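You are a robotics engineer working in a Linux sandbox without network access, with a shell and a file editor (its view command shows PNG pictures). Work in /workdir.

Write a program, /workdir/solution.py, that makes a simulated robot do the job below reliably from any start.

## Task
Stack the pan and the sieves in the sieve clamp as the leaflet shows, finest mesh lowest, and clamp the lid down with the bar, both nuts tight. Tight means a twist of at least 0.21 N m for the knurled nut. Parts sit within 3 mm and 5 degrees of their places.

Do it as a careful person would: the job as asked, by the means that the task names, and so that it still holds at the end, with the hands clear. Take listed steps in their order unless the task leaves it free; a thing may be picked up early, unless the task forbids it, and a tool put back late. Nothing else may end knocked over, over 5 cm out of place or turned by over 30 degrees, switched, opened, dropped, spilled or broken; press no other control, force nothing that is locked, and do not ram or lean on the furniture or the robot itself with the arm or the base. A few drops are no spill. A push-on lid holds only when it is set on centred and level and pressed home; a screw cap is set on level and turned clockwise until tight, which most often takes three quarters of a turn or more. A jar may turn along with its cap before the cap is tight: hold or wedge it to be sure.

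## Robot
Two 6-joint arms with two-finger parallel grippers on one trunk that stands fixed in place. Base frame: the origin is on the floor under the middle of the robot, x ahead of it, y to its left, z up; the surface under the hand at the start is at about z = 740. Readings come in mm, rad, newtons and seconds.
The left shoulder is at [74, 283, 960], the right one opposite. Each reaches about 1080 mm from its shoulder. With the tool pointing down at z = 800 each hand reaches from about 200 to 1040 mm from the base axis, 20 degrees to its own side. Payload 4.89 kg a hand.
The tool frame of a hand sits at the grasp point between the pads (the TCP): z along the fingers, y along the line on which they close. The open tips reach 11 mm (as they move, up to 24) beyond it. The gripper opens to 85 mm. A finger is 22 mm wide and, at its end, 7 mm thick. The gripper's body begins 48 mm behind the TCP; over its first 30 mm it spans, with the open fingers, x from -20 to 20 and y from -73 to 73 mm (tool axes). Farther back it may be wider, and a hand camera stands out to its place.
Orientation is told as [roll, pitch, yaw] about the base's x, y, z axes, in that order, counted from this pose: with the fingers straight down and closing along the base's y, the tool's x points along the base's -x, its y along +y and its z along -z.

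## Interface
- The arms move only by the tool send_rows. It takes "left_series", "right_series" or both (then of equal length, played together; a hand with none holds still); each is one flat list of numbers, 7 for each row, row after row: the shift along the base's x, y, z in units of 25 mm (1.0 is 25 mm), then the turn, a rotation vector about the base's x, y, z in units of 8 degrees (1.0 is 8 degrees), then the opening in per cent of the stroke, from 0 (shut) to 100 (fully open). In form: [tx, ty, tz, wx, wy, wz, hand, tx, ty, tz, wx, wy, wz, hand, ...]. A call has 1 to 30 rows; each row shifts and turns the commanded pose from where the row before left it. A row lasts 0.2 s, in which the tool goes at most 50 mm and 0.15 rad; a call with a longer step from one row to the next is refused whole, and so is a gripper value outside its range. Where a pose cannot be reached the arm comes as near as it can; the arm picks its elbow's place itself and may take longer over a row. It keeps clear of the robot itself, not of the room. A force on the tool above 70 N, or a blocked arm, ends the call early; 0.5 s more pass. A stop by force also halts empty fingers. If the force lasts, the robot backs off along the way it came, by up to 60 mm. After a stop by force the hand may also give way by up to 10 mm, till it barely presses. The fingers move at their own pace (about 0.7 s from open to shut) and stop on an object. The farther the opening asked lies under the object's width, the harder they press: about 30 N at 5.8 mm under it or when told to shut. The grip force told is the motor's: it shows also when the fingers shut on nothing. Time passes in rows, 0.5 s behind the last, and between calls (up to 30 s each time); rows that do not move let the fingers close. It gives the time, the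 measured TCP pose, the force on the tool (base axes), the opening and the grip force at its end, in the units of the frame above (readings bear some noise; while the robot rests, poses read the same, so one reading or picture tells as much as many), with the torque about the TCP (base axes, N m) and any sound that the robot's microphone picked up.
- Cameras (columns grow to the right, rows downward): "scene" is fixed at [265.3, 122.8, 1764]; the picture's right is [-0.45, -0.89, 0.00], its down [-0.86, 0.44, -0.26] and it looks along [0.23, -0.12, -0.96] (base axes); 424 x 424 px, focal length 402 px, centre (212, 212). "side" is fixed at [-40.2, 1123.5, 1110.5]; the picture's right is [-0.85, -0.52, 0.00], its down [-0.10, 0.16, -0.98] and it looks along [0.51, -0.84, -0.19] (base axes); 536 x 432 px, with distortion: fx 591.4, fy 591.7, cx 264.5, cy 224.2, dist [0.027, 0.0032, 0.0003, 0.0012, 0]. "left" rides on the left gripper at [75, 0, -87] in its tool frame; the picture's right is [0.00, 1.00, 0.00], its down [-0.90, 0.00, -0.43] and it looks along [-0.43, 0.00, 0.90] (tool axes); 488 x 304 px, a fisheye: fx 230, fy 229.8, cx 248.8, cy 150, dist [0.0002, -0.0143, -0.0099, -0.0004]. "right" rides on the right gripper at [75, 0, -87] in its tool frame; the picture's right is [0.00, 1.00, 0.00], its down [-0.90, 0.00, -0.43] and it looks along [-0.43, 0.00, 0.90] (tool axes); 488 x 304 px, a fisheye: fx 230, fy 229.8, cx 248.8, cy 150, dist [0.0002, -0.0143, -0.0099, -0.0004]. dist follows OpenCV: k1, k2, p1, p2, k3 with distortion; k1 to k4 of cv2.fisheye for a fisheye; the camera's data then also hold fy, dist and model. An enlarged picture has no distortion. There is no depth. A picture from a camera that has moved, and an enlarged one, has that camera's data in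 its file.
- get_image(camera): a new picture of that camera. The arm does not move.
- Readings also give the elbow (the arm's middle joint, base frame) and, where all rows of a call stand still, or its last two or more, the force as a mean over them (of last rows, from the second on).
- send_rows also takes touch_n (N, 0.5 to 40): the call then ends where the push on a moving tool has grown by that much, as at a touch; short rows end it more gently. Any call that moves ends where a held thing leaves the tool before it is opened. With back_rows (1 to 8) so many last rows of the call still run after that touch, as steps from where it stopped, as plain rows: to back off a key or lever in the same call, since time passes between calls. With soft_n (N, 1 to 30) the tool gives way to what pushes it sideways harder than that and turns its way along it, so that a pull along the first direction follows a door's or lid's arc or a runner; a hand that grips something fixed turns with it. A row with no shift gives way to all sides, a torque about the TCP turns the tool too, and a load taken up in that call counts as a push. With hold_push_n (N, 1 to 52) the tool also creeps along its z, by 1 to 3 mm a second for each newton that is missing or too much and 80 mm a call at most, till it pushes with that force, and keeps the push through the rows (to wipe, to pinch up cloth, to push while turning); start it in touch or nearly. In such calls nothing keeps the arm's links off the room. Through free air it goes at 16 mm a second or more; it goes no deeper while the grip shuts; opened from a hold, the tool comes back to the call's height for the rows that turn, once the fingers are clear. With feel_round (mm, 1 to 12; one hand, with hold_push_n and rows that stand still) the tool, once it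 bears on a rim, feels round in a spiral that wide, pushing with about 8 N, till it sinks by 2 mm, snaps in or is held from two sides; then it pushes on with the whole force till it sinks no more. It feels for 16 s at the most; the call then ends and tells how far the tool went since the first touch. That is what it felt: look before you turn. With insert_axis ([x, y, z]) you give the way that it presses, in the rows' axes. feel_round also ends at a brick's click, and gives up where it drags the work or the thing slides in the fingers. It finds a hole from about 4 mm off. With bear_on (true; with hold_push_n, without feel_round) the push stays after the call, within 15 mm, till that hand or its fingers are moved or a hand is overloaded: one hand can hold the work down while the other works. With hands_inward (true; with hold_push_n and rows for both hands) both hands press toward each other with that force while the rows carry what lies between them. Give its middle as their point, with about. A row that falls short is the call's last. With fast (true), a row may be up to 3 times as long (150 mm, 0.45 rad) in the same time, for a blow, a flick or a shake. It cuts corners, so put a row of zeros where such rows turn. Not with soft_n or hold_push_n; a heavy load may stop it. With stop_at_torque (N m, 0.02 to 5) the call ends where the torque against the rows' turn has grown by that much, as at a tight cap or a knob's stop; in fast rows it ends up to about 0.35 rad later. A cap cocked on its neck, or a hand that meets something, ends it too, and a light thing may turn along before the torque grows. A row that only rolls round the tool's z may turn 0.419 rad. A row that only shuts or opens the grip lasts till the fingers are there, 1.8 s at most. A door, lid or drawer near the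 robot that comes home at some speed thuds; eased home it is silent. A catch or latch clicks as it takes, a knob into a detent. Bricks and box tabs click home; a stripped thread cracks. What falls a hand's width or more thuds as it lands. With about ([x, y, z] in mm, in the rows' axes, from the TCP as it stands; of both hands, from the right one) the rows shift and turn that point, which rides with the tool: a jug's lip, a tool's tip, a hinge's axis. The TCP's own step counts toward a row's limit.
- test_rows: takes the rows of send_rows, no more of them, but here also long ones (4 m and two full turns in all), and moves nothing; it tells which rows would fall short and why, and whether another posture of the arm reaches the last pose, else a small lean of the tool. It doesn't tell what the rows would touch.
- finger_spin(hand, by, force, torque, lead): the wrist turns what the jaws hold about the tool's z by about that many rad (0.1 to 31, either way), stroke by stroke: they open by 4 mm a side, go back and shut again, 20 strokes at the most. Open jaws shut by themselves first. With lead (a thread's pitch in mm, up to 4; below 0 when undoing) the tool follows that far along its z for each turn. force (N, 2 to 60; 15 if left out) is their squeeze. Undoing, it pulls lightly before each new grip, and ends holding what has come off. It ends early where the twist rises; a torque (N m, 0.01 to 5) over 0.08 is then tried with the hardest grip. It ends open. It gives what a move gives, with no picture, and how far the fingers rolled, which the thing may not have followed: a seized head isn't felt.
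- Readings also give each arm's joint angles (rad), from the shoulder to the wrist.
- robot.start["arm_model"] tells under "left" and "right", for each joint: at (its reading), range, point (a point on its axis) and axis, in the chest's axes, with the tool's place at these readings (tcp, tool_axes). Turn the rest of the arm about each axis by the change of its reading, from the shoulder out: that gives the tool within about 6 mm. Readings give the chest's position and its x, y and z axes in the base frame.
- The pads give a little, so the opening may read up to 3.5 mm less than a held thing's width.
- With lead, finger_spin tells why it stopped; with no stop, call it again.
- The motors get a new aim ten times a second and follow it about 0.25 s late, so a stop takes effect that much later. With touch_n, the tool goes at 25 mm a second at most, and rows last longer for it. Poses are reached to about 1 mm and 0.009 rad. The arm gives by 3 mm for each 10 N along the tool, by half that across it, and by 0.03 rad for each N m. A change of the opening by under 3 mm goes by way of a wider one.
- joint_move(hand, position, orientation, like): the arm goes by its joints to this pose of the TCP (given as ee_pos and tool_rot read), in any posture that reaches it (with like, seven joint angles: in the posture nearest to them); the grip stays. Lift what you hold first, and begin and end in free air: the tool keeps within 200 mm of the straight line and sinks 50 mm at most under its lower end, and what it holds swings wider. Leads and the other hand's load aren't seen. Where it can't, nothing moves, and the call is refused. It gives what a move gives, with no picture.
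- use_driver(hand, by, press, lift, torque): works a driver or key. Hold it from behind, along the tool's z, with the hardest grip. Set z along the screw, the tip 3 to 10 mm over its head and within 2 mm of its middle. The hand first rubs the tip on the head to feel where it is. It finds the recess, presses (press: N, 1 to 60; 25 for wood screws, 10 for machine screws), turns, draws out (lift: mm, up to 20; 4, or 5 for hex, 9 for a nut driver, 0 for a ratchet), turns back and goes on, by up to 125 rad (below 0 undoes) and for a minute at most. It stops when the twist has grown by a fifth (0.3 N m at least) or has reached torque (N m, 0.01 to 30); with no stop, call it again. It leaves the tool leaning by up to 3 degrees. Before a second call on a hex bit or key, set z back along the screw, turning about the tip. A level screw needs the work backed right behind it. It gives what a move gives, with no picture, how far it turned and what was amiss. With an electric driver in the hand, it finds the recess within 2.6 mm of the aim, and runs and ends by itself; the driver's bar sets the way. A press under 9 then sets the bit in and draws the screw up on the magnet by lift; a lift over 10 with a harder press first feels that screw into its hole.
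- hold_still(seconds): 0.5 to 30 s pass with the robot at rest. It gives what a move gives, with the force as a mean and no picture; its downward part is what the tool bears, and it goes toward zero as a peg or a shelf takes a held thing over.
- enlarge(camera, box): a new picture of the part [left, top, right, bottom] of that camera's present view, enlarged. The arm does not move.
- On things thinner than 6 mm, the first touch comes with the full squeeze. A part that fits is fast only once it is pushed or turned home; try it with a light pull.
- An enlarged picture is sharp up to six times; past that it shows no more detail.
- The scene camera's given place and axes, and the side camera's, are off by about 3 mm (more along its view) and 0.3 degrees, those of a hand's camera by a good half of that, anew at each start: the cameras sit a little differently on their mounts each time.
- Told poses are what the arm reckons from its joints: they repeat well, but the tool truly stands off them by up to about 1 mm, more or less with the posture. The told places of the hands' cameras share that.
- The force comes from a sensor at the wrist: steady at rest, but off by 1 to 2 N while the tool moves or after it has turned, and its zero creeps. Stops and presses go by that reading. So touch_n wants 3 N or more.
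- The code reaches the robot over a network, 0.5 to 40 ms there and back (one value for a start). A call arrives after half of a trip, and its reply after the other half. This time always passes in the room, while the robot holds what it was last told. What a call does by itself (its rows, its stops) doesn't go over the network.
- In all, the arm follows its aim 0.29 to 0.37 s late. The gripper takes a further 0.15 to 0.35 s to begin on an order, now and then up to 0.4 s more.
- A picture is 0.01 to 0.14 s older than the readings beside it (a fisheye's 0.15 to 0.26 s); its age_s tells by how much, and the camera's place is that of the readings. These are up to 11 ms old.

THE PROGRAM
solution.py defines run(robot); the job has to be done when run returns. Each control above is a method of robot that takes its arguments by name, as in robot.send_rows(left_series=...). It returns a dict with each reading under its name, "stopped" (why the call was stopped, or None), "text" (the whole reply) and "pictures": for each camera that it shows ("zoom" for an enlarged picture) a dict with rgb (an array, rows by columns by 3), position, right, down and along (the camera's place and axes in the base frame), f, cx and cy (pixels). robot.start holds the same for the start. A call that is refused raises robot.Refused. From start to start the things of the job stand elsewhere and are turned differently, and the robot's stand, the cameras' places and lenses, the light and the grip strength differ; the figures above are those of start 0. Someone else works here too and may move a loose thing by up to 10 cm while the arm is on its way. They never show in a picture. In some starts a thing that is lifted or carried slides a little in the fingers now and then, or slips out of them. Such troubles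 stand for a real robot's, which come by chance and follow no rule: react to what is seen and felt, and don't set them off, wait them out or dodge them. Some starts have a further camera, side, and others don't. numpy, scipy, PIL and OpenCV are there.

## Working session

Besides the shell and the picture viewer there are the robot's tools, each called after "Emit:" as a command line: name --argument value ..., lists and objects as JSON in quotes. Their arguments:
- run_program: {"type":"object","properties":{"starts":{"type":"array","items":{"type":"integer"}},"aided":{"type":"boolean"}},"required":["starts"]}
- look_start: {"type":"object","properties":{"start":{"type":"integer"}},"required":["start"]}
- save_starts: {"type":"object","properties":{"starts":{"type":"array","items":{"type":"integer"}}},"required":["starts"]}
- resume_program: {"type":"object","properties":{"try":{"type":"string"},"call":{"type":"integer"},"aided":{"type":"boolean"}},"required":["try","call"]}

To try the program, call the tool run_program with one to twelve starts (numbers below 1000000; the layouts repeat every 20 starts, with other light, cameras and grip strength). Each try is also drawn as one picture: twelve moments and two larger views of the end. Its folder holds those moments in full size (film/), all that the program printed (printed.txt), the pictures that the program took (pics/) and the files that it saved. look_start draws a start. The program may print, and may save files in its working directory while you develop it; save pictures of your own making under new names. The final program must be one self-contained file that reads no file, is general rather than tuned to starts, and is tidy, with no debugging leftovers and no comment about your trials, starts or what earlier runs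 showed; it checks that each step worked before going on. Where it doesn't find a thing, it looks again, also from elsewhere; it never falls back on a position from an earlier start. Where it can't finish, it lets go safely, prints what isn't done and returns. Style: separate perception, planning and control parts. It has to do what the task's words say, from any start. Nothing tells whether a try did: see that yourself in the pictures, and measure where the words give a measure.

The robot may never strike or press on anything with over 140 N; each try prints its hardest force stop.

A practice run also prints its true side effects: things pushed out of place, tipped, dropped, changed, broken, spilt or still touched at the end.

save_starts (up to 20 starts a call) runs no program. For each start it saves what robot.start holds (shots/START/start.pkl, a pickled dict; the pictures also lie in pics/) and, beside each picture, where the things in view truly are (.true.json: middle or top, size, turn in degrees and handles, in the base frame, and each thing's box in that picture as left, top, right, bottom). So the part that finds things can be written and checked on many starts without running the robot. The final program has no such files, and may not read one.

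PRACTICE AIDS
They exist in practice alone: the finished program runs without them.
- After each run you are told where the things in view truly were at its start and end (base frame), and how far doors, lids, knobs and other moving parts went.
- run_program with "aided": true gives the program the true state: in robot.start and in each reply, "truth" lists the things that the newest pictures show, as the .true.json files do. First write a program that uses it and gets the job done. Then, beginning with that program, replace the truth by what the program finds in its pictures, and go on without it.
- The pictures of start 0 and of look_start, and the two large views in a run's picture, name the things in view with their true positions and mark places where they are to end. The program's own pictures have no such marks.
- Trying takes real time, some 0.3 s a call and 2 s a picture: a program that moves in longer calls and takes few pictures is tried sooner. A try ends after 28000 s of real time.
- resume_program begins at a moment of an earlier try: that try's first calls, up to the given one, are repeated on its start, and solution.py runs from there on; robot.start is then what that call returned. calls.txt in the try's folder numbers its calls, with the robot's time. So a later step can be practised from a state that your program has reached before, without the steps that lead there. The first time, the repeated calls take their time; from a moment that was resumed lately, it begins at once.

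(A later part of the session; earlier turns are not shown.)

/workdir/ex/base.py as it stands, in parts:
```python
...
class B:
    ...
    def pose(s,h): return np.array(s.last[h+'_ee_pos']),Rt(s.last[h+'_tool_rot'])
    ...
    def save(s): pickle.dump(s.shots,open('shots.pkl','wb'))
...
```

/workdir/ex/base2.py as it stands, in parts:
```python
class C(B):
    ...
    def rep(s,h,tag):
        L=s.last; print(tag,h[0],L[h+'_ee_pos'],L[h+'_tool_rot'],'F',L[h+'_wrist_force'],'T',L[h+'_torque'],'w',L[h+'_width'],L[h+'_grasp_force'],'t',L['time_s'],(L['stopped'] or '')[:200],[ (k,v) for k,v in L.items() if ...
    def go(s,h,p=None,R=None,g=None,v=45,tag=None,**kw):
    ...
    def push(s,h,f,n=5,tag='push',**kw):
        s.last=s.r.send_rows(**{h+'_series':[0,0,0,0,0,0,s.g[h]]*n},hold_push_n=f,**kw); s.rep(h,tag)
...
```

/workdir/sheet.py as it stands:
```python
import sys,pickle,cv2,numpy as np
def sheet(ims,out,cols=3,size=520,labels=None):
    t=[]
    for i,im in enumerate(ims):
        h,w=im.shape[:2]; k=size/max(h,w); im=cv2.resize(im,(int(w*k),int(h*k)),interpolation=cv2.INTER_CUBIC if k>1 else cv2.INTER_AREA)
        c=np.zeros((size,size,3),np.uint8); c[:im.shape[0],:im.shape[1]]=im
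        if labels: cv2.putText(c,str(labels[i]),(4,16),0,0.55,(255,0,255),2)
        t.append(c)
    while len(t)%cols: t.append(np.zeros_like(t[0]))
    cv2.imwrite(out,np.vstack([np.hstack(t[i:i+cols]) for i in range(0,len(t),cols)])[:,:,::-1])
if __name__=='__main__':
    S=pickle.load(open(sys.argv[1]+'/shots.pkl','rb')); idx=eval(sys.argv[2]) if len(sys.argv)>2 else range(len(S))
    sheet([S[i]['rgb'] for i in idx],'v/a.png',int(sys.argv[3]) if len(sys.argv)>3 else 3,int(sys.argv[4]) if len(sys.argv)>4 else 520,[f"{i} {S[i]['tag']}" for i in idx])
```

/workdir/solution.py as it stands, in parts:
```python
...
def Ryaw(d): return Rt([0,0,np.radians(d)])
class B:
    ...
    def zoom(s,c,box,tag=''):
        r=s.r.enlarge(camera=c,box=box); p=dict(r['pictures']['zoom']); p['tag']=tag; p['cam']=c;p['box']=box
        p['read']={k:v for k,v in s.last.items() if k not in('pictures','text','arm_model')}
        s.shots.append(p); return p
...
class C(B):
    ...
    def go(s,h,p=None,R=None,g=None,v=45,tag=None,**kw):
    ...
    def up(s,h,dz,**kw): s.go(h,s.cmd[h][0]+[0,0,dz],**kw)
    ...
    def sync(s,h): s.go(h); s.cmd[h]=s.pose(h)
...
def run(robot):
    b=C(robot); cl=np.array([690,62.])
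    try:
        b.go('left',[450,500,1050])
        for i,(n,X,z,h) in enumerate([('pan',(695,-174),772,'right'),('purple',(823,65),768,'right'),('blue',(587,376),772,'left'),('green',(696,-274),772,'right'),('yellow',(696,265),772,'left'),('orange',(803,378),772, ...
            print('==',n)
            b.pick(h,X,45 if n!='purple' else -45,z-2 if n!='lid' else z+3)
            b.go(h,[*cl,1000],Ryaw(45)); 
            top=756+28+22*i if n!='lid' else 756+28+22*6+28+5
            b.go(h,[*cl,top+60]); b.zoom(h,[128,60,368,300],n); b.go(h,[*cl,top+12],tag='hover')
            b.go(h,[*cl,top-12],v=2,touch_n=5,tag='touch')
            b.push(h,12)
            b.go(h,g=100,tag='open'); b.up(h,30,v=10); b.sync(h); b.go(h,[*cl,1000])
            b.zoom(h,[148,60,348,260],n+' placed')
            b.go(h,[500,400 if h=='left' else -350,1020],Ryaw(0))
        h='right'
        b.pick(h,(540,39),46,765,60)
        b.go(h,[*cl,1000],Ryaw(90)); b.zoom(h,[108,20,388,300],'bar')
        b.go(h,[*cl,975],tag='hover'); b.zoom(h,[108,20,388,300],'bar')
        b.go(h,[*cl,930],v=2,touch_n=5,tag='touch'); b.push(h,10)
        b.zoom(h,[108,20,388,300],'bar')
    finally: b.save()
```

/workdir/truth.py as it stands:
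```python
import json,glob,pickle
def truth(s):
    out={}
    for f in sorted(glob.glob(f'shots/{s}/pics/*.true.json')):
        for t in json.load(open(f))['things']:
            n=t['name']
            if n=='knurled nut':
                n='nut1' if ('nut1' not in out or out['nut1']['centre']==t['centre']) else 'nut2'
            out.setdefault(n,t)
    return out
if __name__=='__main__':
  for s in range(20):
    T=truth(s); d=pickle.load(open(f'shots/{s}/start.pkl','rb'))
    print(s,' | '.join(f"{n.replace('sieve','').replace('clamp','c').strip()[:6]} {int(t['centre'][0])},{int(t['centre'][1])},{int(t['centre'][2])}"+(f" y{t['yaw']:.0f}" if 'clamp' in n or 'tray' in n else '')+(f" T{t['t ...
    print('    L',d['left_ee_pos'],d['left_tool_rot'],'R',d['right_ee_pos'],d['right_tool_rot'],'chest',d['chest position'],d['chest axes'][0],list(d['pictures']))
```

Emit:
run_program --starts '[6]'

```text
start 6: the program ran to its end; ended at 236 s after 149 calls; force stops 0; side effects: sieves bar is still touched; picture: runs/007_start6/film.png
truly, at the start (base frame, mm): sieve clamp middle [690.0, 62.0, 843.0], turned -90.0 degrees; sieve pan middle [695.0, -174.0, 758.0], turned -90.0 degrees; purple sieve middle [823.0, 65.0, 754.0], turned -92.0 degrees; blue sieve middle [587.0, 376.0, 758.0], turned -90.0 degrees; green sieve middle [696.0, -274.0, 758.0], turned 94.0 degrees; yellow sieve middle [696.0, 265.0, 758.0], turned -90.0 degrees; orange sieve middle [803.0, 378.0, 758.0], turned -90.0 degrees; red sieve middle [378.0, 194.0, 754.0], turned 102.0 degrees; sieve lid middle [695.0, 377.0, 761.0], turned -90.0 degrees; clamp bar middle [540.0, 39.0, 746.0], turned -134.0 degrees; knurled nut middle [811.0, -363.0, 750.0], turned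 -157.0 degrees; knurled nut middle [871.0, -284.0, 751.0], turned 61.0 degrees; sieve clamp tray middle [695.0, -230.0, 746.0], turned -90.0 degrees; sieve tray middle [696.0, 321.0, 745.0], turned -90.0 degrees; sieve stack leaflet middle [975.0, 45.0, 873.0], turned -90.0 degrees
truly, at the end (base frame, mm): sieve clamp middle [690.0, 61.0, 843.0], turned -90.0 degrees; sieve pan middle [691.0, 62.0, 772.0], turned -90.0 degrees; purple sieve middle [614.0, 37.0, 766.0], turned -12.0 degrees; blue sieve middle [691.0, 62.0, 794.0], turned -84.0 degrees; green sieve middle [691.0, 62.0, 816.0], turned 99.0 degrees; yellow sieve middle [691.0, 62.0, 838.0], turned -89.0 degrees; orange sieve middle [690.0, 62.0, 859.0], turned -89.0 degrees; red sieve middle [690.0, 61.0, 881.0], turned 102.0 degrees; sieve lid middle [691.0, 61.0, 906.0], turned -90.0 degrees; clamp bar middle [690.0, 61.0, 904.0], turned -90.0 degrees; knurled nut middle [811.0, -363.0, 750.0], turned -157.0 degrees; knurled nut middle [871.0, -284.0, 751.0], turned 61.0 degrees; sieve stack leaflet middle [975.0, 45.0, 873.0], turned -90.0 degrees; sieve tray middle [696.0, 321.0, 745.0], turned -90.0 degrees; sieve clamp tray middle [695.0, -230.0, 746.0], turned -90.0 degrees
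0.3] T [0.07, 0.04, -0.01] w 76.5 25.5 t 146.6  []
hover l [690.0, 62.3, 905.2] [0.0, 0.0, 0.786] F [0.0, -0.2, -0.2] T [-0.01, -0.01, -0.02] w 76.5 25.5 t 152.5  []
touch l [690.4, 62.4, 881.2] [0.0, 0.0, 0.786] F [-0.3, 0.0, 0.8] T [0.02, -0.02, 0.02] w 76.5 25.5 t 155.5  []
push l [690.3, 62.3, 871.7] [-0.002, 0.0, 0.786] F [-2.2, 1.8, 12.3] T [-0.01, 0.12, 0.01] w 76.5 26.0 t 157.1  []
open l [690.2, 62.3, 871.8] [0.0, 0.0, 0.786] F [-0.2, 0.1, 0.6] T [0.02, -0.03, 0.01] w 85.2 0.1 t 158.8  []
== red
grip l [377.7, 194.9, 766.1] [0.004, 0.002, 0.785] F [-0.1, -0.6, 0.3] T [0.1, -0.01, 0.01] w 74.8 26.0 t 171.6  []
lifted l [378.2, 194.9, 999.8] [0.004, 0.002, 0.785] F [-0.8, -0.6, -0.7] T [0.09, -0.13, 0.0] w 74.8 25.8 t 173.4  []
hover l [689.7, 62.5, 928.1] [0.004, 0.002, 0.785] F [0.2, -0.4, -0.2] T [0.06, 0.02, 0.02] w 74.8 24.9 t 177.5  []
touch l [690.2, 62.3, 903.8] [0.004, 0.002, 0.785] F [-0.4, 0.7, -0.3] T [-0.11, -0.05, 0.0] w 74.8 25.8 t 180.5  []
push l [690.3, 62.1, 893.8] [0.002, 0.0, 0.785] F [-0.9, 1.3, 13.2] T [-0.07, 0.14, -0.01] w 74.8 26.0 t 182.1  []
open l [690.4, 62.1, 893.9] [0.002, 0.002, 0.785] F [-0.2, 1.0, -0.3] T [-0.14, -0.02, 0.0] w 85.2 0.0 t 183.7  []
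== lid
grip l [695.5, 378.0, 780.9] [-0.005, -0.004, 0.787] F [-0.2, 0.3, 0.3] T [-0.06, -0.02, -0.02] w 15.9 25.9 t 196.7  []
lifted l [695.1, 377.9, 999.2] [-0.003, -0.002, 0.787] F [0.2, 0.4, -1.0] T [-0.04, 0.02, -0.02] w 15.9 26.2 t 198.3  []
hover l [690.8, 62.6, 960.8] [-0.002, -0.002, 0.787] F [-0.6, -0.2, -0.2] T [0.03, -0.09, 0.0] w 15.9 25.8 t 202.4  []
touch l [691.0, 62.5, 937.0] [-0.002, -0.002, 0.787] F [0.7, 0.3, 0.1] T [-0.02, 0.07, 0.0] w 15.9 25.7 t 205.4  []
push l [691.0, 62.4, 926.6] [-0.003, -0.002, 0.787] F [-2.2, 1.1, 12.5] T [0.07, 0.16, 0.0] w 15.9 25.5 t 207.0  []
open l [691.0, 62.3, 926.6] [-0.003, -0.002, 0.787] F [0.4, 0.0, -0.2] T [-0.01, 0.05, -0.01] w 85.2 0.0 t 209.1  []
grip r [539.9, 38.4, 765.7] [-0.002, 0.005, 0.801] F [0.1, 0.2, 0.2] T [-0.01, 0.02, 0.01] w 30.0 25.6 t 224.1  []
lifted r [539.2, 38.1, 1001.0] [0.0, 0.005, 0.801] F [0.4, -0.1, -1.6] T [-0.01, 0.06, 0.0] w 30.0 25.7 t 225.9  []
hover r [689.1, 61.0, 976.0] [0.0, 0.002, 1.573] F [-0.6, 0.2, -1.5] T [-0.06, -0.1, -0.02] w 30.0 25.7 t 228.6  []
touch r [690.1, 61.1, 929.2] [0.0, 0.002, 1.573] F [-0.2, -0.3, -1.4] T [0.05, -0.02, 0.0] w 30.0 25.4 t 233.9  []
push r [690.0, 61.2, 927.4] [0.0, 0.003, 1.573] F [-1.8, -0.5, 8.8] T [-0.17, 0.02, 0.02] w 30.0 25.2 t 235.5  []
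```

```bash
cd /workdir; grep -E "==|touch|push|hover" runs/007_start6/printed.txt | cut -c1-135 | head -34; python3 sheet.py runs/007_start6 "[0,1,2,3,12,13,14,15,16,17,18]" 4 400; tail -3 runs/007_start6/calls.txt
```

```text
== pan
hover r [690.0, 61.8, 796.9] [0.0, -0.002, 0.787] F [0.1, -0.3, -0.6] T [0.04, 0.02, 0.0] w 76.5 26.1 t 15.8  []
touch r [689.9, 61.7, 784.2] [0.0, -0.002, 0.787] F [0.0, 0.0, 0.5] T [0.0, 0.02, 0.03] w 76.5 25.5 t 18.2 stopped in row 9 (right hand
push r [689.9, 61.7, 784.1] [0.0, -0.003, 0.787] F [-3.4, -2.5, 12.1] T [0.01, 0.09, 0.02] w 76.5 26.4 t 19.8  []
== purple
hover r [671.9, 40.5, 818.3] [0.0, 0.005, 0.822] F [-1.7, -0.5, -1.3] T [0.04, -0.27, -0.03] w 4.4 23.4 t 43.5  []
touch r [672.1, 40.6, 817.8] [0.002, 0.003, 0.822] F [0.4, -0.2, 1.2] T [0.02, 0.05, 0.0] w 4.4 23.2 t 44.6 stopped in row 3 (right han
push r [672.3, 40.6, 817.8] [0.002, 0.003, 0.822] F [-1.4, -1.3, 10.4] T [-0.03, 0.19, 0.02] w 4.4 22.8 t 46.2  []
== blue
hover l [689.9, 62.5, 840.1] [0.002, -0.003, 0.784] F [-0.4, 0.2, -0.1] T [-0.03, -0.04, 0.03] w 76.0 24.7 t 69.7  []
touch l [690.6, 62.4, 816.1] [0.002, -0.002, 0.784] F [0.7, -0.3, 0.6] T [0.02, 0.05, -0.01] w 76.0 25.0 t 72.8  []
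push l [690.5, 62.3, 806.6] [0.0, -0.003, 0.784] F [-3.7, 2.0, 14.2] T [0.0, 0.05, -0.08] w 76.0 25.4 t 74.4  []
== green
hover r [689.5, 60.4, 863.1] [0.004, -0.005, 0.779] F [0.1, -0.1, -0.4] T [0.01, 0.02, -0.01] w 75.2 24.1 t 98.3  []
touch r [689.8, 60.4, 838.4] [0.004, -0.005, 0.779] F [0.2, 0.1, -0.5] T [-0.02, 0.02, 0.0] w 75.2 23.8 t 101.3  []
push r [690.1, 60.7, 828.4] [0.0, -0.009, 0.776] F [-2.9, -1.7, 13.1] T [-0.03, -0.03, -0.06] w 75.2 24.1 t 103.0  []
== yellow
hover l [690.5, 62.1, 884.2] [0.0, 0.003, 0.785] F [0.2, 0.3, -0.3] T [-0.04, 0.02, 0.01] w 76.5 25.3 t 125.4  []
touch l [690.5, 62.2, 860.4] [0.0, 0.003, 0.785] F [-0.3, 0.0, -0.4] T [-0.02, -0.04, -0.01] w 76.5 26.2 t 128.4  []
push l [690.6, 61.9, 850.3] [-0.002, 0.002, 0.785] F [-3.8, 1.7, 12.6] T [0.04, 0.0, -0.01] w 76.5 25.6 t 130.0  []
== orange
hover l [690.0, 62.3, 905.2] [0.0, 0.0, 0.786] F [0.0, -0.2, -0.2] T [-0.01, -0.01, -0.02] w 76.5 25.5 t 152.5  []
touch l [690.4, 62.4, 881.2] [0.0, 0.0, 0.786] F [-0.3, 0.0, 0.8] T [0.02, -0.02, 0.02] w 76.5 25.5 t 155.5  []
push l [690.3, 62.3, 871.7] [-0.002, 0.0, 0.786] F [-2.2, 1.8, 12.3] T [-0.01, 0.12, 0.01] w 76.5 26.0 t 157.1  []
== red
hover l [689.7, 62.5, 928.1] [0.004, 0.002, 0.785] F [0.2, -0.4, -0.2] T [0.06, 0.02, 0.02] w 74.8 24.9 t 177.5  []
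touch l [690.2, 62.3, 903.8] [0.004, 0.002, 0.785] F [-0.4, 0.7, -0.3] T [-0.11, -0.05, 0.0] w 74.8 25.8 t 180.5  []
push l [690.3, 62.1, 893.8] [0.002, 0.0, 0.785] F [-0.9, 1.3, 13.2] T [-0.07, 0.14, -0.01] w 74.8 26.0 t 182.1  []
== lid
hover l [690.8, 62.6, 960.8] [-0.002, -0.002, 0.787] F [-0.6, -0.2, -0.2] T [0.03, -0.09, 0.0] w 15.9 25.8 t 202.4  []
touch l [691.0, 62.5, 937.0] [-0.002, -0.002, 0.787] F [0.7, 0.3, 0.1] T [-0.02, 0.07, 0.0] w 15.9 25.7 t 205.4  []
push l [691.0, 62.4, 926.6] [-0.003, -0.002, 0.787] F [-2.2, 1.1, 12.5] T [0.07, 0.16, 0.0] w 15.9 25.5 t 207.0  []
hover r [689.1, 61.0, 976.0] [0.0, 0.002, 1.573] F [-0.6, 0.2, -1.5] T [-0.06, -0.1, -0.02] w 30.0 25.7 t 228.6  []
touch r [690.1, 61.1, 929.2] [0.0, 0.002, 1.573] F [-0.2, -0.3, -1.4] T [0.05, -0.02, 0.0] w 30.0 25.4 t 233.9  []
147 233.9 s send_rows
148 235.5 s send_rows
149 235.5 s enlarge
```

View /workdir/v/a.png

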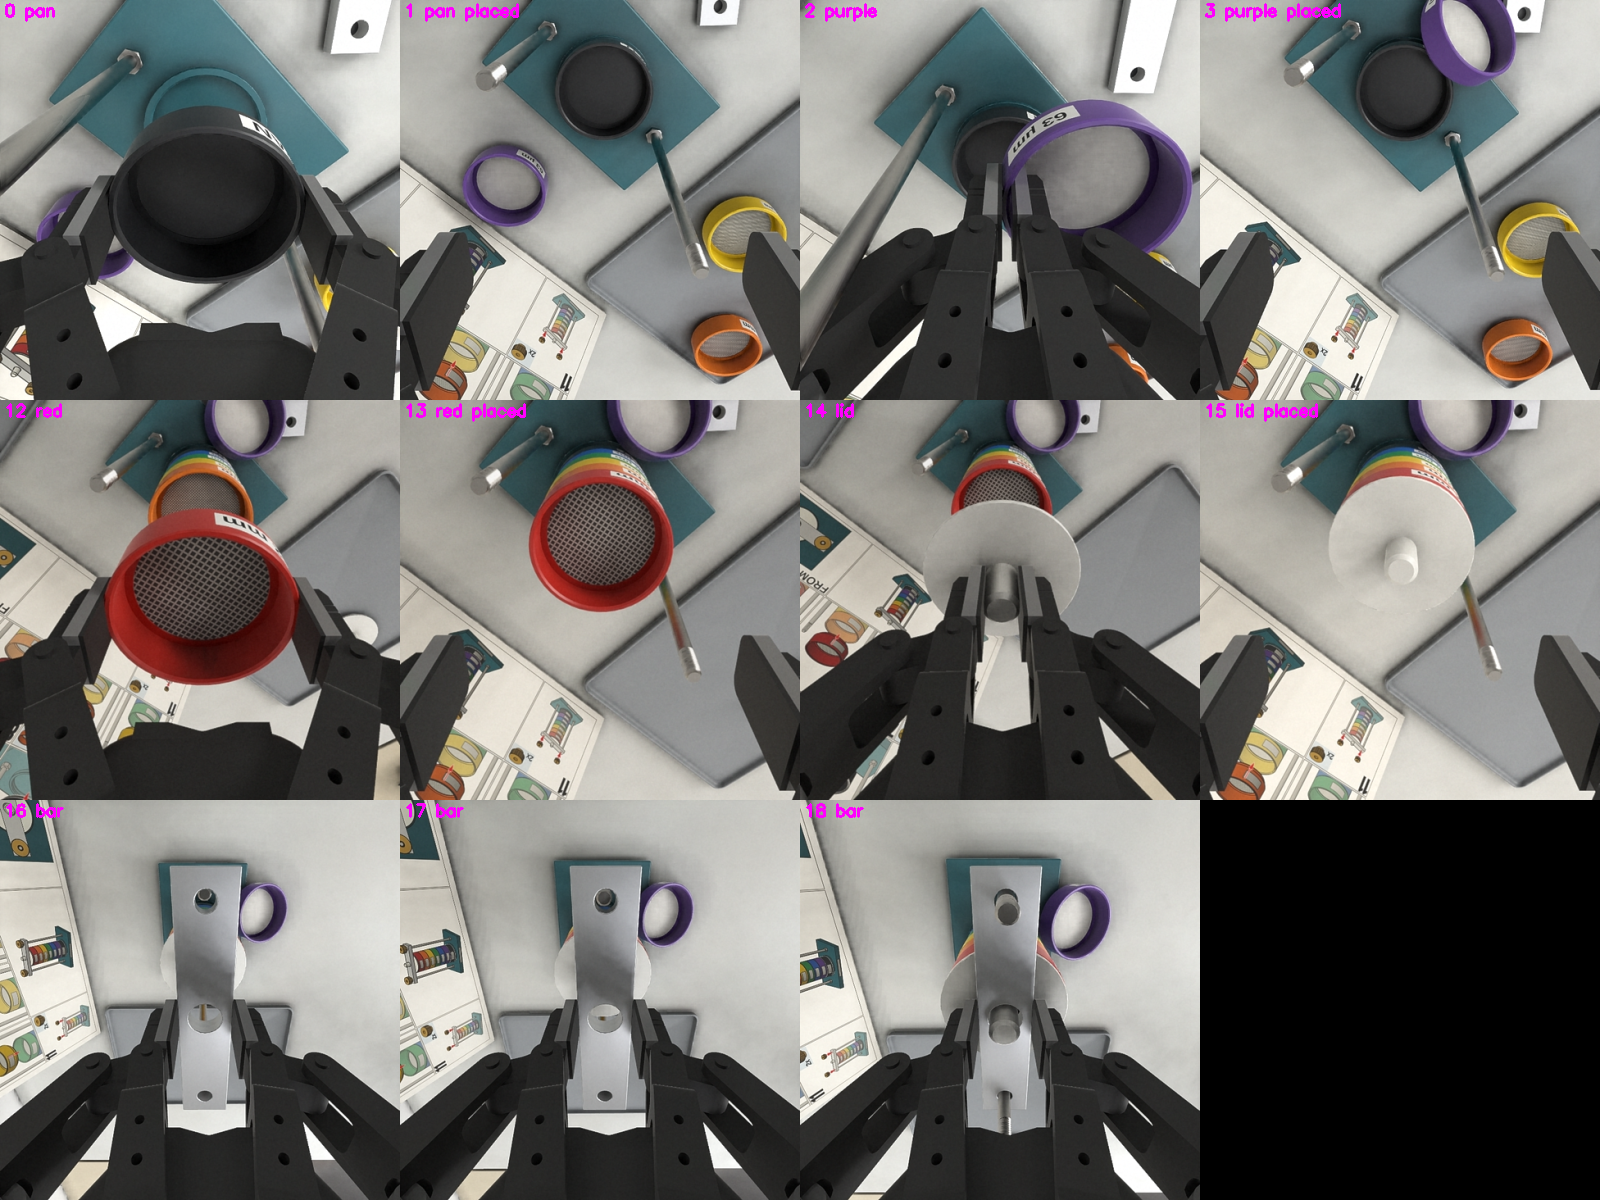

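```bash
cd /workdir; grep -A5 "== purple" runs/007_start6/printed.txt | cut -c1-330
sed -i "s/('purple',(823,65),768,'right')/('purple',(823,65),768,'left')/; s/top=756+28+22\*i if n!='lid' else 756+28+22\*6+28+5/top=758+28+22*i if n!='lid' else 945+3/" solution.py
python3 - <<'E'
s=open('/workdir/solution.py').read()
s=s.replace("""        b.zoom(h,[108,20,388,300],'bar')
    finally""","""        b.go(h,g=70); b.up(h,40); b.sync(h); b.go(h,[500,-200,1020],Ryaw(0)); b.sync(h)
    finally""")
open('/workdir/solution.py','w').write(s)
E
```

```text
== purple
grip r [805.8, 43.0, 771.8] [0.007, 0.002, -0.745] F [0.3, 0.3, 8.9] T [0.02, -0.01, 0.01] w 4.4 22.9 t 36.4  []
lifted r [804.5, 42.9, 1000.5] [0.002, 0.004, -0.745] F [0.3, -0.1, -0.5] T [0.01, 0.05, 0.0] w 4.4 22.6 t 38.2  []
hover r [671.9, 40.5, 818.3] [0.0, 0.005, 0.822] F [-1.7, -0.5, -1.3] T [0.04, -0.27, -0.03] w 4.4 23.4 t 43.5  []
touch r [672.1, 40.6, 817.8] [0.002, 0.003, 0.822] F [0.4, -0.2, 1.2] T [0.02, 0.05, 0.0] w 4.4 23.2 t 44.6 stopped in row 3 (right hand): the force on the tool changed by as much as was asked; the commanded pose now lies on the row's line, as far along as the tool got [('stopped in row 3 (right hand)', "the force on the tool ch
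push r [672.3, 40.6, 817.8] [0.002, 0.003, 0.822] F [-1.4, -1.3, 10.4] T [-0.03, 0.19, 0.02] w 4.4 22.8 t 46.2  []
```

Emit:
run_program --starts '[6]'

```text
start 6: the program ran to its end; ended at 235 s after 153 calls; force stops 0; side effects: none; picture: runs/008_start6/film.png
truly, at the start (base frame, mm): sieve clamp middle [690.0, 62.0, 843.0], turned -90.0 degrees; sieve pan middle [695.0, -174.0, 758.0], turned -90.0 degrees; purple sieve middle [823.0, 65.0, 754.0], turned -92.0 degrees; blue sieve middle [587.0, 376.0, 758.0], turned -90.0 degrees; green sieve middle [696.0, -274.0, 758.0], turned 94.0 degrees; yellow sieve middle [696.0, 265.0, 758.0], turned -90.0 degrees; orange sieve middle [803.0, 378.0, 758.0], turned -90.0 degrees; red sieve middle [378.0, 194.0, 754.0], turned 102.0 degrees; sieve lid middle [695.0, 377.0, 761.0], turned -90.0 degrees; clamp bar middle [540.0, 39.0, 746.0], turned -134.0 degrees; knurled nut middle [811.0, -363.0, 750.0], turned -157.0 degrees; knurled nut middle [871.0, -284.0, 751.0], turned 61.0 degrees; sieve clamp tray middle [695.0, -230.0, 746.0], turned -90.0 degrees; sieve tray middle [696.0, 321.0, 745.0], turned -90.0 degrees; sieve stack leaflet middle [975.0, 45.0, 873.0], turned -90.0 degrees
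truly, at the end (base frame, mm): sieve clamp middle [690.0, 62.0, 843.0], turned -90.0 degrees; sieve pan middle [691.0, 61.0, 772.0], turned -90.0 degrees; purple sieve middle [690.0, 61.0, 794.0], turned -2.0 degrees; blue sieve middle [690.0, 62.0, 816.0], turned -89.0 degrees; green sieve middle [690.0, 61.0, 838.0], turned 94.0 degrees; yellow sieve middle [691.0, 62.0, 859.0], turned -79.0 degrees; orange sieve middle [690.0, 62.0, 881.0], turned -89.0 degrees; red sieve middle [690.0, 62.0, 903.0], turned 101.0 degrees; sieve lid middle [690.0, 62.0, 928.0], turned -85.0 degrees; clamp bar middle [690.0, 61.0, 926.0], turned -90.0 degrees; knurled nut middle [811.0, -363.0, 750.0], turned -157.0 degrees; knurled nut middle [871.0, -284.0, 751.0], turned 61.0 degrees; sieve clamp tray middle [695.0, -230.0, 746.0], turned -90.0 degrees; sieve tray middle [696.0, 321.0, 745.0], turned -90.0 degrees
25.7 t 174.5 stopped in row 6 (left hand): the force on the tool changed by as much as was asked; the commanded pose now lies on the row's line, as far along as the tool got [('stopped in row 6 (left hand)', "the force on the tool changed by as much as was asked; the commanded pose now lies on the row's line, as far along as the tool got")]
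push l [690.2, 62.4, 922.9] [0.0, 0.0, 0.782] F [-1.9, 1.3, 11.6] T [0.01, 0.17, 0.02] w 74.8 25.7 t 176.1  []
open l [690.1, 62.4, 923.0] [-0.002, 0.0, 0.782] F [-0.1, 0.3, -0.5] T [-0.05, 0.0, 0.01] w 85.2 0.1 t 177.7  []
== lid
grip l [695.4, 377.8, 780.4] [0.004, 0.003, 0.791] F [0.5, -0.5, -0.2] T [0.05, 0.07, 0.0] w 15.9 25.9 t 191.3  []
lifted l [694.9, 377.7, 999.4] [0.002, 0.001, 0.791] F [0.3, -0.3, -1.3] T [0.05, 0.06, -0.01] w 15.9 25.6 t 192.9  []
hover l [690.2, 62.5, 960.0] [0.002, 0.001, 0.791] F [-0.3, -0.5, -0.4] T [0.07, -0.02, 0.0] w 15.9 25.8 t 196.9  []
touch l [690.3, 62.6, 948.0] [0.002, 0.001, 0.791] F [0.5, 0.0, 0.5] T [-0.02, 0.07, 0.0] w 15.9 25.6 t 199.2 stopped in row 9 (left hand): the force on the tool changed by as much as was asked; the commanded pose now lies on the row's line, as far along as the tool got [('stopped in row 9 (left hand)', "the force on the tool changed by as much as was asked; the commanded pose now lies on the row's line, as far along as the tool got")]
push l [690.4, 62.5, 948.0] [0.0, 0.001, 0.791] F [-0.9, 1.3, 10.5] T [-0.09, 0.14, 0.0] w 15.9 25.5 t 200.8  []
open l [690.2, 62.6, 947.9] [0.002, 0.001, 0.791] F [0.1, -0.1, 0.3] T [0.02, 0.01, 0.03] w 85.2 0.0 t 203.0  []
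grip r [540.2, 39.0, 766.0] [0.0, 0.002, 0.806] F [-0.5, 0.0, 0.3] T [0.07, -0.14, -0.02] w 30.0 25.6 t 218.0  []
lifted r [539.4, 38.7, 1001.0] [0.0, 0.003, 0.806] F [0.0, -0.2, -1.8] T [0.02, -0.01, -0.01] w 30.0 26.0 t 219.8  []
hover r [689.5, 61.5, 976.0] [0.005, 0.001, 1.567] F [-1.2, 0.0, -1.1] T [-0.01, -0.18, -0.01] w 30.0 25.1 t 222.5  []
touch r [690.2, 62.0, 950.2] [0.002, 0.003, 1.567] F [0.1, -0.4, 0.2] T [0.01, 0.02, 0.01] w 30.0 26.3 t 226.3 stopped in row 16 (right hand): the force on the tool changed by as much as was asked; the commanded pose now lies on the row's line, as far along as the tool got [('stopped in row 16 (right hand)', "the force on the tool changed by as much as was asked; the commanded pose now lies on the row's line, as far along as the tool got")]
push r [690.1, 62.0, 950.2] [0.0, 0.003, 1.567] F [-1.0, -0.8, 9.2] T [-0.05, 0.07, 0.0] w 30.0 26.1 t 227.9  []
```

```bash
cd /workdir; sed -i "s/,\[ (k,v) for k,v in L.items() if not k.startswith(('left_','right_','chest','left j','right j'))/,[ (k,v) for k,v in L.items() if not k.startswith(('left_','right_','chest','left j','right j','stopped'))/; s/\[:200\]/[:45]/" ex/base2.py; cat ex/base.py ex/base2.py > solution.py; cat >> solution.py <<'E'
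def run(robot):
    b=C(robot); h='right'
    try:
        for c,n,yaw,rod in (((811,-363,750),(0,-.292,.956),90,(690,0)),((871,-284,751),(.276,0,.961),0,(690,124))):
            c=np.array(c,float); n=np.array(n); ax=np.cross([0,0,1],n); R=Rot.from_rotvec(ax/np.linalg.norm(ax)*np.arccos(n[2])).as_matrix()@Ryaw(yaw)
            b.go(h,c+n*150,R,g=55); b.go(h,c+n*60); b.zoom(h,[208,130,288,210],'look'); b.go(h,c+n*22.5,v=5,touch_n=6,tag='down'); b.go(h,g=0,tag='grip')
            b.go(h,c+n*100); b.go(h,[c[0]-100,c[1],1020],Ryaw(0)); b.zoom(h,[198,160,298,260],'held')
            b.go(h,[*rod,1020]); b.go(h,[*rod,985]); b.go(h,tag='hover');b.zoom(h,[198,140,298,240],'hover')
            b.go(h,[*rod,965],v=1,touch_n=4,tag='touch'); b.push(h,6); b.zoom(h,[198,140,298,240],'on')
            for i in range(4):
                b.last=robot.finger_spin(hand=h,by=25,lead=1.25,torque=0.3); b.rep(h,'spin'); b.zoom(h,[198,140,298,240],'spin')
                if i==0: print(b.last['text'][-600:])
                if b.last['stopped']: break
            b.cmd[h]=b.pose(h); b.go(h,g=70); b.up(h,40)
    finally: b.save()
E
```

```text
(no output)
```

Emit:
resume_program --try "runs/008_start6" --call 153

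```text
start 6: the program ran to its end; ended at 310 s after 38 calls; force stops 0; side effects: none; picture: runs/009_start6/film.png
truly, at the start (base frame, mm): sieve clamp middle [690.0, 62.0, 843.0], turned -90.0 degrees; sieve pan middle [695.0, -174.0, 758.0], turned -90.0 degrees; purple sieve middle [823.0, 65.0, 754.0], turned -92.0 degrees; blue sieve middle [587.0, 376.0, 758.0], turned -90.0 degrees; green sieve middle [696.0, -274.0, 758.0], turned 94.0 degrees; yellow sieve middle [696.0, 265.0, 758.0], turned -90.0 degrees; orange sieve middle [803.0, 378.0, 758.0], turned -90.0 degrees; red sieve middle [378.0, 194.0, 754.0], turned 102.0 degrees; sieve lid middle [695.0, 377.0, 761.0], turned -90.0 degrees; clamp bar middle [540.0, 39.0, 746.0], turned -134.0 degrees; knurled nut middle [811.0, -363.0, 750.0], turned -157.0 degrees; knurled nut middle [871.0, -284.0, 751.0], turned 61.0 degrees; sieve clamp tray middle [695.0, -230.0, 746.0], turned -90.0 degrees; sieve tray middle [696.0, 321.0, 745.0], turned -90.0 degrees; sieve stack leaflet middle [975.0, 45.0, 873.0], turned -90.0 degrees
truly, at the end (base frame, mm): sieve clamp middle [690.0, 62.0, 843.0], turned -90.0 degrees; sieve pan middle [691.0, 61.0, 772.0], turned -90.0 degrees; purple sieve middle [690.0, 61.0, 794.0], turned -2.0 degrees; blue sieve middle [690.0, 62.0, 816.0], turned -89.0 degrees; green sieve middle [690.0, 61.0, 838.0], turned 94.0 degrees; yellow sieve middle [691.0, 62.0, 859.0], turned -79.0 degrees; orange sieve middle [690.0, 62.0, 881.0], turned -89.0 degrees; red sieve middle [690.0, 62.0, 903.0], turned 101.0 degrees; sieve lid middle [689.0, 62.0, 928.0], turned -85.0 degrees; clamp bar middle [690.0, 62.0, 926.0], turned -90.0 degrees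; knurled nut middle [842.0, 131.0, 748.0], turned -50.0 degrees; knurled nut middle [871.0, -284.0, 751.0], turned 61.0 degrees; sieve tray middle [696.0, 321.0, 745.0], turned -90.0 degrees; sieve stack leaflet middle [977.0, 45.0, 873.0], turned -90.0 degrees
 far', '33 N'), ('stops so far', 3), ('fingers rolled', 1.92), ('strokes', 2)]
_elbow: [8.8, 399.0, 1381.0]
right_ee_pos: [690.7, 5.5, 971.1]
right_tool_rot: [0.032, 0.042, 0.967]
right_wrist_force: [-1.3, -0.4, -0.7]
right_mean force: [-1.24, -0.42, -0.34]
right_torque: [0.02, -0.2, -0.01]
right_width: 0.0
right_grasp_force: 20.8
right_joint angles: [0.415, 0.705, 0.0, 1.033, 1.686, 1.566, -0.552]
right_elbow: [309.2, -302.9, 1284.0]
chest position: [0.2, 0.0, 959.9]
chest axes: [[1.0, 0.0, 0.0], [0.0, 1.0, 0.0], [0.0, 0.0, 1.0]]
heard: thud
hardest press of base, trunk or arm so far: 33 N
stops so far: 3
fingers rolled: 1.92
strokes: 2
stopped: the grip shut on nothing
down r [844.0, -244.3, 788.6] [0.014, 0.244, 0.138] F [0.8, -0.2, 0.5] T [0.03, 0.09, 0.0] w 46.8 0.0 t 290.5  [('hardest press of base, trunk or arm so far', '33 N'), ('stops so far', 3)]
grip r [844.1, -244.3, 788.6] [0.014, 0.244, 0.14] F [0.5, -0.2, 0.2] T [0.03, 0.05, 0.01] w 0.0 19.4 t 292.1  [('hardest press of base, trunk or arm so far', '33 N'), ('stops so far', 3)]
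hover r [657.3, 163.6, 1000.7] [-0.021, -0.03, 0.136] F [0.1, -0.6, 0.5] T [0.09, 0.01, 0.03] w 0.0 19.5 t 299.2  [('hardest press of base, trunk or arm so far', '33 N'), ('stops so far', 3)]
touch r [657.4, 163.4, 980.4] [-0.021, -0.03, 0.136] F [0.2, 0.2, 0.3] T [-0.04, 0.03, 0.01] w 0.0 19.1 t 303.8  [('hardest press of base, trunk or arm so far', '33 N'), ('stops so far', 3)]
push r [657.3, 163.4, 968.8] [-0.021, -0.03, 0.136] F [0.2, -0.1, 0.3] T [0.02, 0.02, -0.01] w 0.0 19.5 t 305.4  [('hardest press of base, trunk or arm so far', '33 N'), ('stops so far', 3)]
spin r [657.3, 163.4, 968.9] [-0.021, -0.03, 0.136] F [0.2, -0.1, 0.4] T [0.02, 0.03, -0.01] w 0.0 19.5 t 307.5 the jaws are shut, and hold nothing [('hardest press of base, trunk or arm so far', '33 N'), ('stops so far', 3), ('fingers rolled', 0.0), ('strokes', 0)]

left_elbow: [8.9, 399.0, 1381.1]
right_ee_pos: [657.3, 163.4, 968.9]
right_tool_rot: [-0.021, -0.03, 0.136]
right_wrist_force: [0.2, -0.1, 0.4]
right_mean force: [0.12, -0.19, 0.22]
right_torque: [0.02, 0.03, -0.01]
right_width: 0.0
right_grasp_force: 19.5
right_joint angles: [0.621, 0.888, 0.0, 0.73, 1.635, 1.602, 0.485]
right_elbow: [324.0, -222.0, 1227.9]
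chest position: [0.2, 0.0, 959.9]
chest axes: [[1.0, 0.0, 0.0], [0.0, 1.0, 0.0], [0.0, 0.0, 1.0]]
hardest press of base, trunk or arm so far: 33 N
stops so far: 3
fingers rolled: 0.0
strokes: 0
stopped: the jaws are shut, and hold nothing
```

```bash
cd /workdir; head -7 runs/009_start6/printed.txt | cut -c1-260; python3 sheet.py runs/009_start6 "range(5)" 5 350
```

```text
None r [756.4, -368.4, 917.2] [0.045, -0.248, 1.293] F [0.4, -0.3, 0.0] T [0.04, 0.05, 0.02] w 46.8 0.0 t 238.0 stopped in row 12 (right hand): the arm was b [('the right forearm leant on something, up to 45 N', ''), ('stops so far', 1)]
None r [764.1, -368.0, 900.9] [0.047, -0.246, 1.296] F [0.4, 1.0, -1.0] T [-0.06, 0.07, 0.01] w 46.8 0.1 t 238.9 stopped in row 3 (right hand): the arm was bl [('the right forearm leant on something, up to 30 N', ''), ('stops so far', 2)]
down r [812.0, -364.2, 773.4] [0.047, -0.246, 1.299] F [-0.4, -0.1, 0.1] T [0.01, -0.06, -0.01] w 46.8 0.1 t 245.1  [('the right forearm leant on something, up to 31 N', ''), ('stops so far', 2)]
grip r [811.8, -364.4, 772.9] [0.044, -0.246, 1.302] F [0.1, 0.1, 2.2] T [-0.01, 0.01, -0.01] w 29.6 26.5 t 247.1  [('the right forearm leant on something, up to 18 N', ''), ('stops so far', 2)]
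None r [809.3, -365.3, 781.6] [0.049, -0.241, 1.304] F [-0.2, 0.5, -0.6] T [-0.06, -0.03, -0.01] w 29.6 25.8 t 248.1 stopped in row 2 (right hand): the arm was bl [('the right forearm leant on something, up to 36 N', ''), ('hardest press of base, trunk or arm 
hover r [689.3, 7.3, 986.7] [-0.028, 0.041, -0.255] F [1.4, 0.5, -0.3] T [-0.04, 0.23, 0.02] w 29.6 25.8 t 255.3  [('hardest press of base, trunk or arm so far', '33 N'), ('stops so far', 3)]
touch r [689.0, 7.2, 975.8] [-0.028, 0.041, -0.255] F [-0.1, -0.3, 0.2] T [0.03, -0.01, -0.01] w 29.6 25.0 t 258.4 stopped in row 13 (right hand): the force on  [('hardest press of base, trunk or arm so far', '33 N'), ('stops so far', 3)]
```

View /workdir/v/a.png

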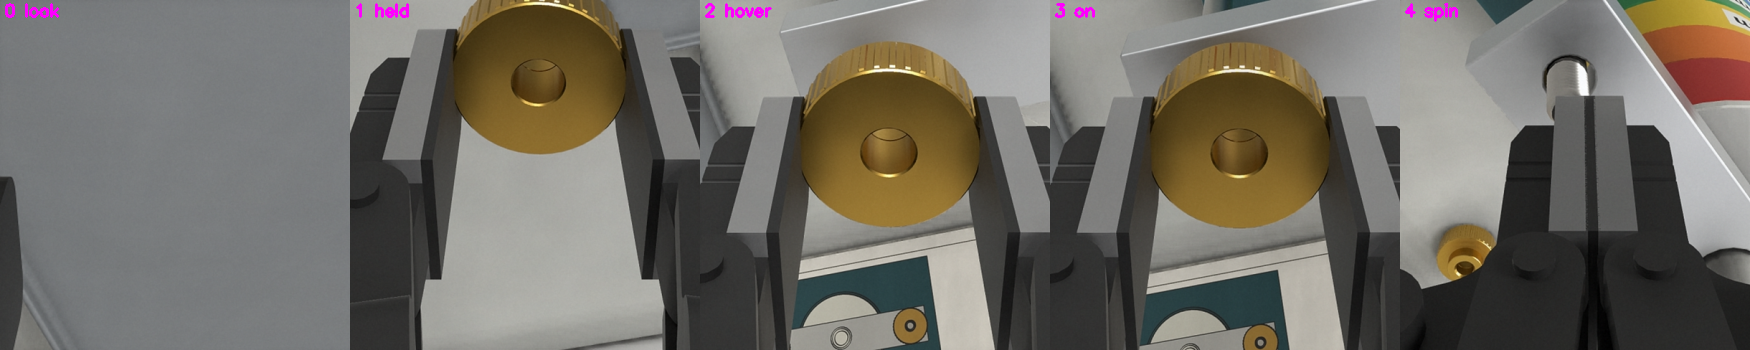

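```bash
cd /workdir; ls runs/009_start6/film; cat > ex/top.py <<'E'
import sys,pickle,cv2,numpy as np
sys.path.insert(0,'.')
from truth import truth
def top(p,z,xr,yr,k):
    xs=np.arange(xr[1],xr[0],-1/k); ys=np.arange(yr[1],yr[0],-1/k)
    X=np.stack(np.broadcast_arrays(xs[:,None],ys[None,:],z),-1); d=X-p['position']
    u=p['cx']+p['f']*(d@p['right'])/(d@p['along']); v=p['cy']+p['f']*(d@p['down'])/(d@p['along'])
    return cv2.remap(p['rgb'],u.astype('f4'),v.astype('f4'),cv2.INTER_LINEAR)
ims=[]
for s in (6,3,7,9,10,12):
    d=pickle.load(open(f'shots/{s}/start.pkl','rb')); p=d['pictures']['scene']
    im=top(p,740,(100,1300),(-1000,800),0.3).copy()
    for x in range(200,1300,100): im[int((1300-x)*.3),::5]=(255,0,0); cv2.putText(im,str(x),(0,int((1300-x)*.3)),0,.3,(255,255,0))
    for y in range(-900,800,100): im[::5,int((800-y)*.3)]=(255,0,0); cv2.putText(im,str(y//100),(int((800-y)*.3),10),0,.3,(255,255,0))
    cv2.putText(im,str(s),(40,350),0,.8,(255,0,255),2); ims.append(im)
cv2.imwrite('v/a.png',np.vstack([np.hstack(ims[:3]),np.hstack(ims[3:])])[:,:,::-1])
for s in range(20):
    p=pickle.load(open(f'shots/{s}/start.pkl','rb'))['pictures']; print(s,p['scene']['position'],p['scene']['f'],p['side']['position'] if 'side' in p else None,p['right']['f'],p['right']['rgb'].shape)
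E
python3 ex/top.py
```

```text
00_0s.png
01_18s.png
02_42s.png
03_61s.png
04_78s.png
05_94s.png
06_121s.png
07_143s.png
08_170s.png
09_199s.png
10_254s.png
11_310s.png
0 [ 265.3  122.8 1764. ] 402.0 [ -40.2 1123.5 1110.5] 230.0 (304, 488, 3)
1 [ 285.6  -86.6 1874.5] 405.8 [ 178.  1135.5 1185.6] 230.0 (304, 488, 3)
2 [ 497.9   51.7 1800.6] 382.6 [ 136.   569.1 1181.1] 230.0 (304, 488, 3)
3 [ 386.8  194.6 1817.5] 335.0 [  94.7  720.7 1262. ] 230.0 (304, 488, 3)
4 [ 360.6   97.6 1857.8] 369.4 [ 123.6  850.3 1145. ] 230.0 (304, 488, 3)
5 [ 452.5 -188.7 1868.1] 338.6 [ 156.5  797.8 1077.2] 230.0 (304, 488, 3)
6 [ 296.3  276.6 2172.7] 582.5 [  34.3 1136.2 1332.1] 230.0 (304, 488, 3)
7 [ 220.3   81.3 2201.6] 544.7 [  86.5  666.9 1300.3] 230.0 (304, 488, 3)
8 [ 225.1   42.5 1781.8] 385.0 [ 379.2  817.5 1182.4] 230.0 (304, 488, 3)
9 [ 430.8 -111.7 1853.3] 341.5 [ 240.4  883.2 1094.8] 230.0 (304, 488, 3)
10 [ 403.7  187.  1793.8] 341.6 [ 259.5  835.2 1082.1] 230.0 (304, 488, 3)
11 [ 397.5   52.2 1820.1] 371.6 [ 292.7  832.1 1085.9] 230.0 (304, 488, 3)
12 [ 295.4   54.  1816. ] 295.1 [ 125.6  739.3 1127.8] 230.0 (304, 488, 3)
13 [ 784.9   -3.2 2275.2] 541.2 [ 398.9  959.3 1241.1] 230.0 (304, 488, 3)
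14 [ 435.7   96.8 1813. ] 356.2 [ 129.4  685.2 1190.3] 230.0 (304, 488, 3)
15 [ 228.7  -98.6 1818.1] 415.3 [ 175.7  644.9 1294.4] 230.0 (304, 488, 3)
16 [ 841.7   23.5 2174.6] 475.0 [ -58.5  966.7 1238.5] 230.0 (304, 488, 3)
17 [ 128.4 -219.1 2176.3] 582.5 [  -6.9 1064.5 1373.3] 230.0 (304, 488, 3)
18 [ 432.5 -164.6 1826.2] 411.3 [-204.3  775.5 1403.8] 230.0 (304, 488, 3)
19 [ 263.2   69.2 1739.2] 416.0 [ 457.6  847.  1137.9] 230.0 (304, 488, 3)
```

View /workdir/v/a.png

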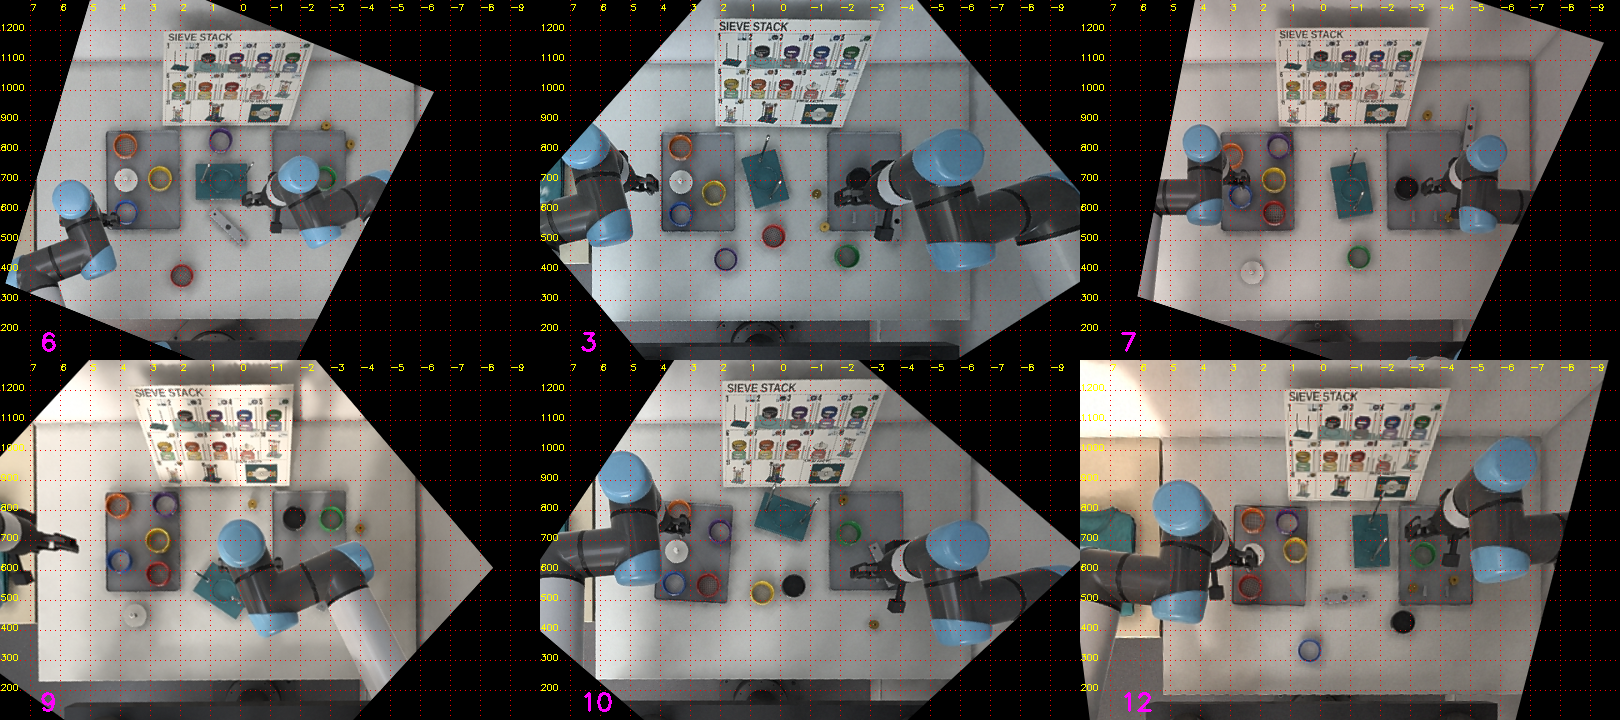

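```bash
cd /workdir
cat ex/base.py ex/base2.py > solution.py; cat >> solution.py <<'E'
def run(robot):
    b=C(robot); h='right'
    try:
        for c,yaw,rod,off in (((811,-365),90,(690,0),0),((873,-284),0,(690,124),0.8)):
            b.go(h,[*c,900],Ryaw(yaw),g=50); b.go(h,[*c,800]); b.go(h,[*c,775.5],v=5,touch_n=6,tag='down'); b.go(h,g=0,tag='grip')
            b.go(h,[*c,850]); b.zoom(h,[198,150,298,250],'held'); b.go(h,[450,-200,850]); b.go(h,[450,-200,785]); b.go(h,[450,-200,760],v=3,touch_n=4,tag='set'); b.go(h,g=60); b.up(h,60)
            b.go(h,R=Ryaw(0))
            r=robot.get_image(camera=h); c=min([t['centre'] for t in r['truth'] if 'nut' in t['name']],key=lambda c:np.hypot(c[0]-450,c[1]+200)); print(c)
            b.go(h,[*c[:2],790],g=50); b.go(h,[*c[:2],770],v=5,touch_n=6); b.go(h,g=0,tag='grip'); b.up(h,50); b.go(h,[560,-100,1020]); b.zoom(h,[198,150,298,250],'held')
            rod=np.array(rod)+[off,0]
            b.go(h,[*rod,1020]); b.go(h,[*rod,985]); b.go(h,tag='hover');b.zoom(h,[198,140,298,240],'hover')
            b.go(h,[*rod,960],v=1,touch_n=4,tag='touch'); b.push(h,6); b.zoom(h,[198,140,298,240],'on')
            for i in range(4):
                b.last=robot.finger_spin(hand=h,by=25,lead=1.25,torque=0.3); b.rep(h,'spin'); b.zoom(h,[198,140,298,240],'spin')
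                print(b.last['stopped'])
                if b.last['stopped']: break
            b.cmd[h]=b.pose(h); b.go(h,g=70); b.up(h,60); b.go(h,[560,-200,1020],Ryaw(0))
    finally: b.save()
E
```

```text
(no output)
```

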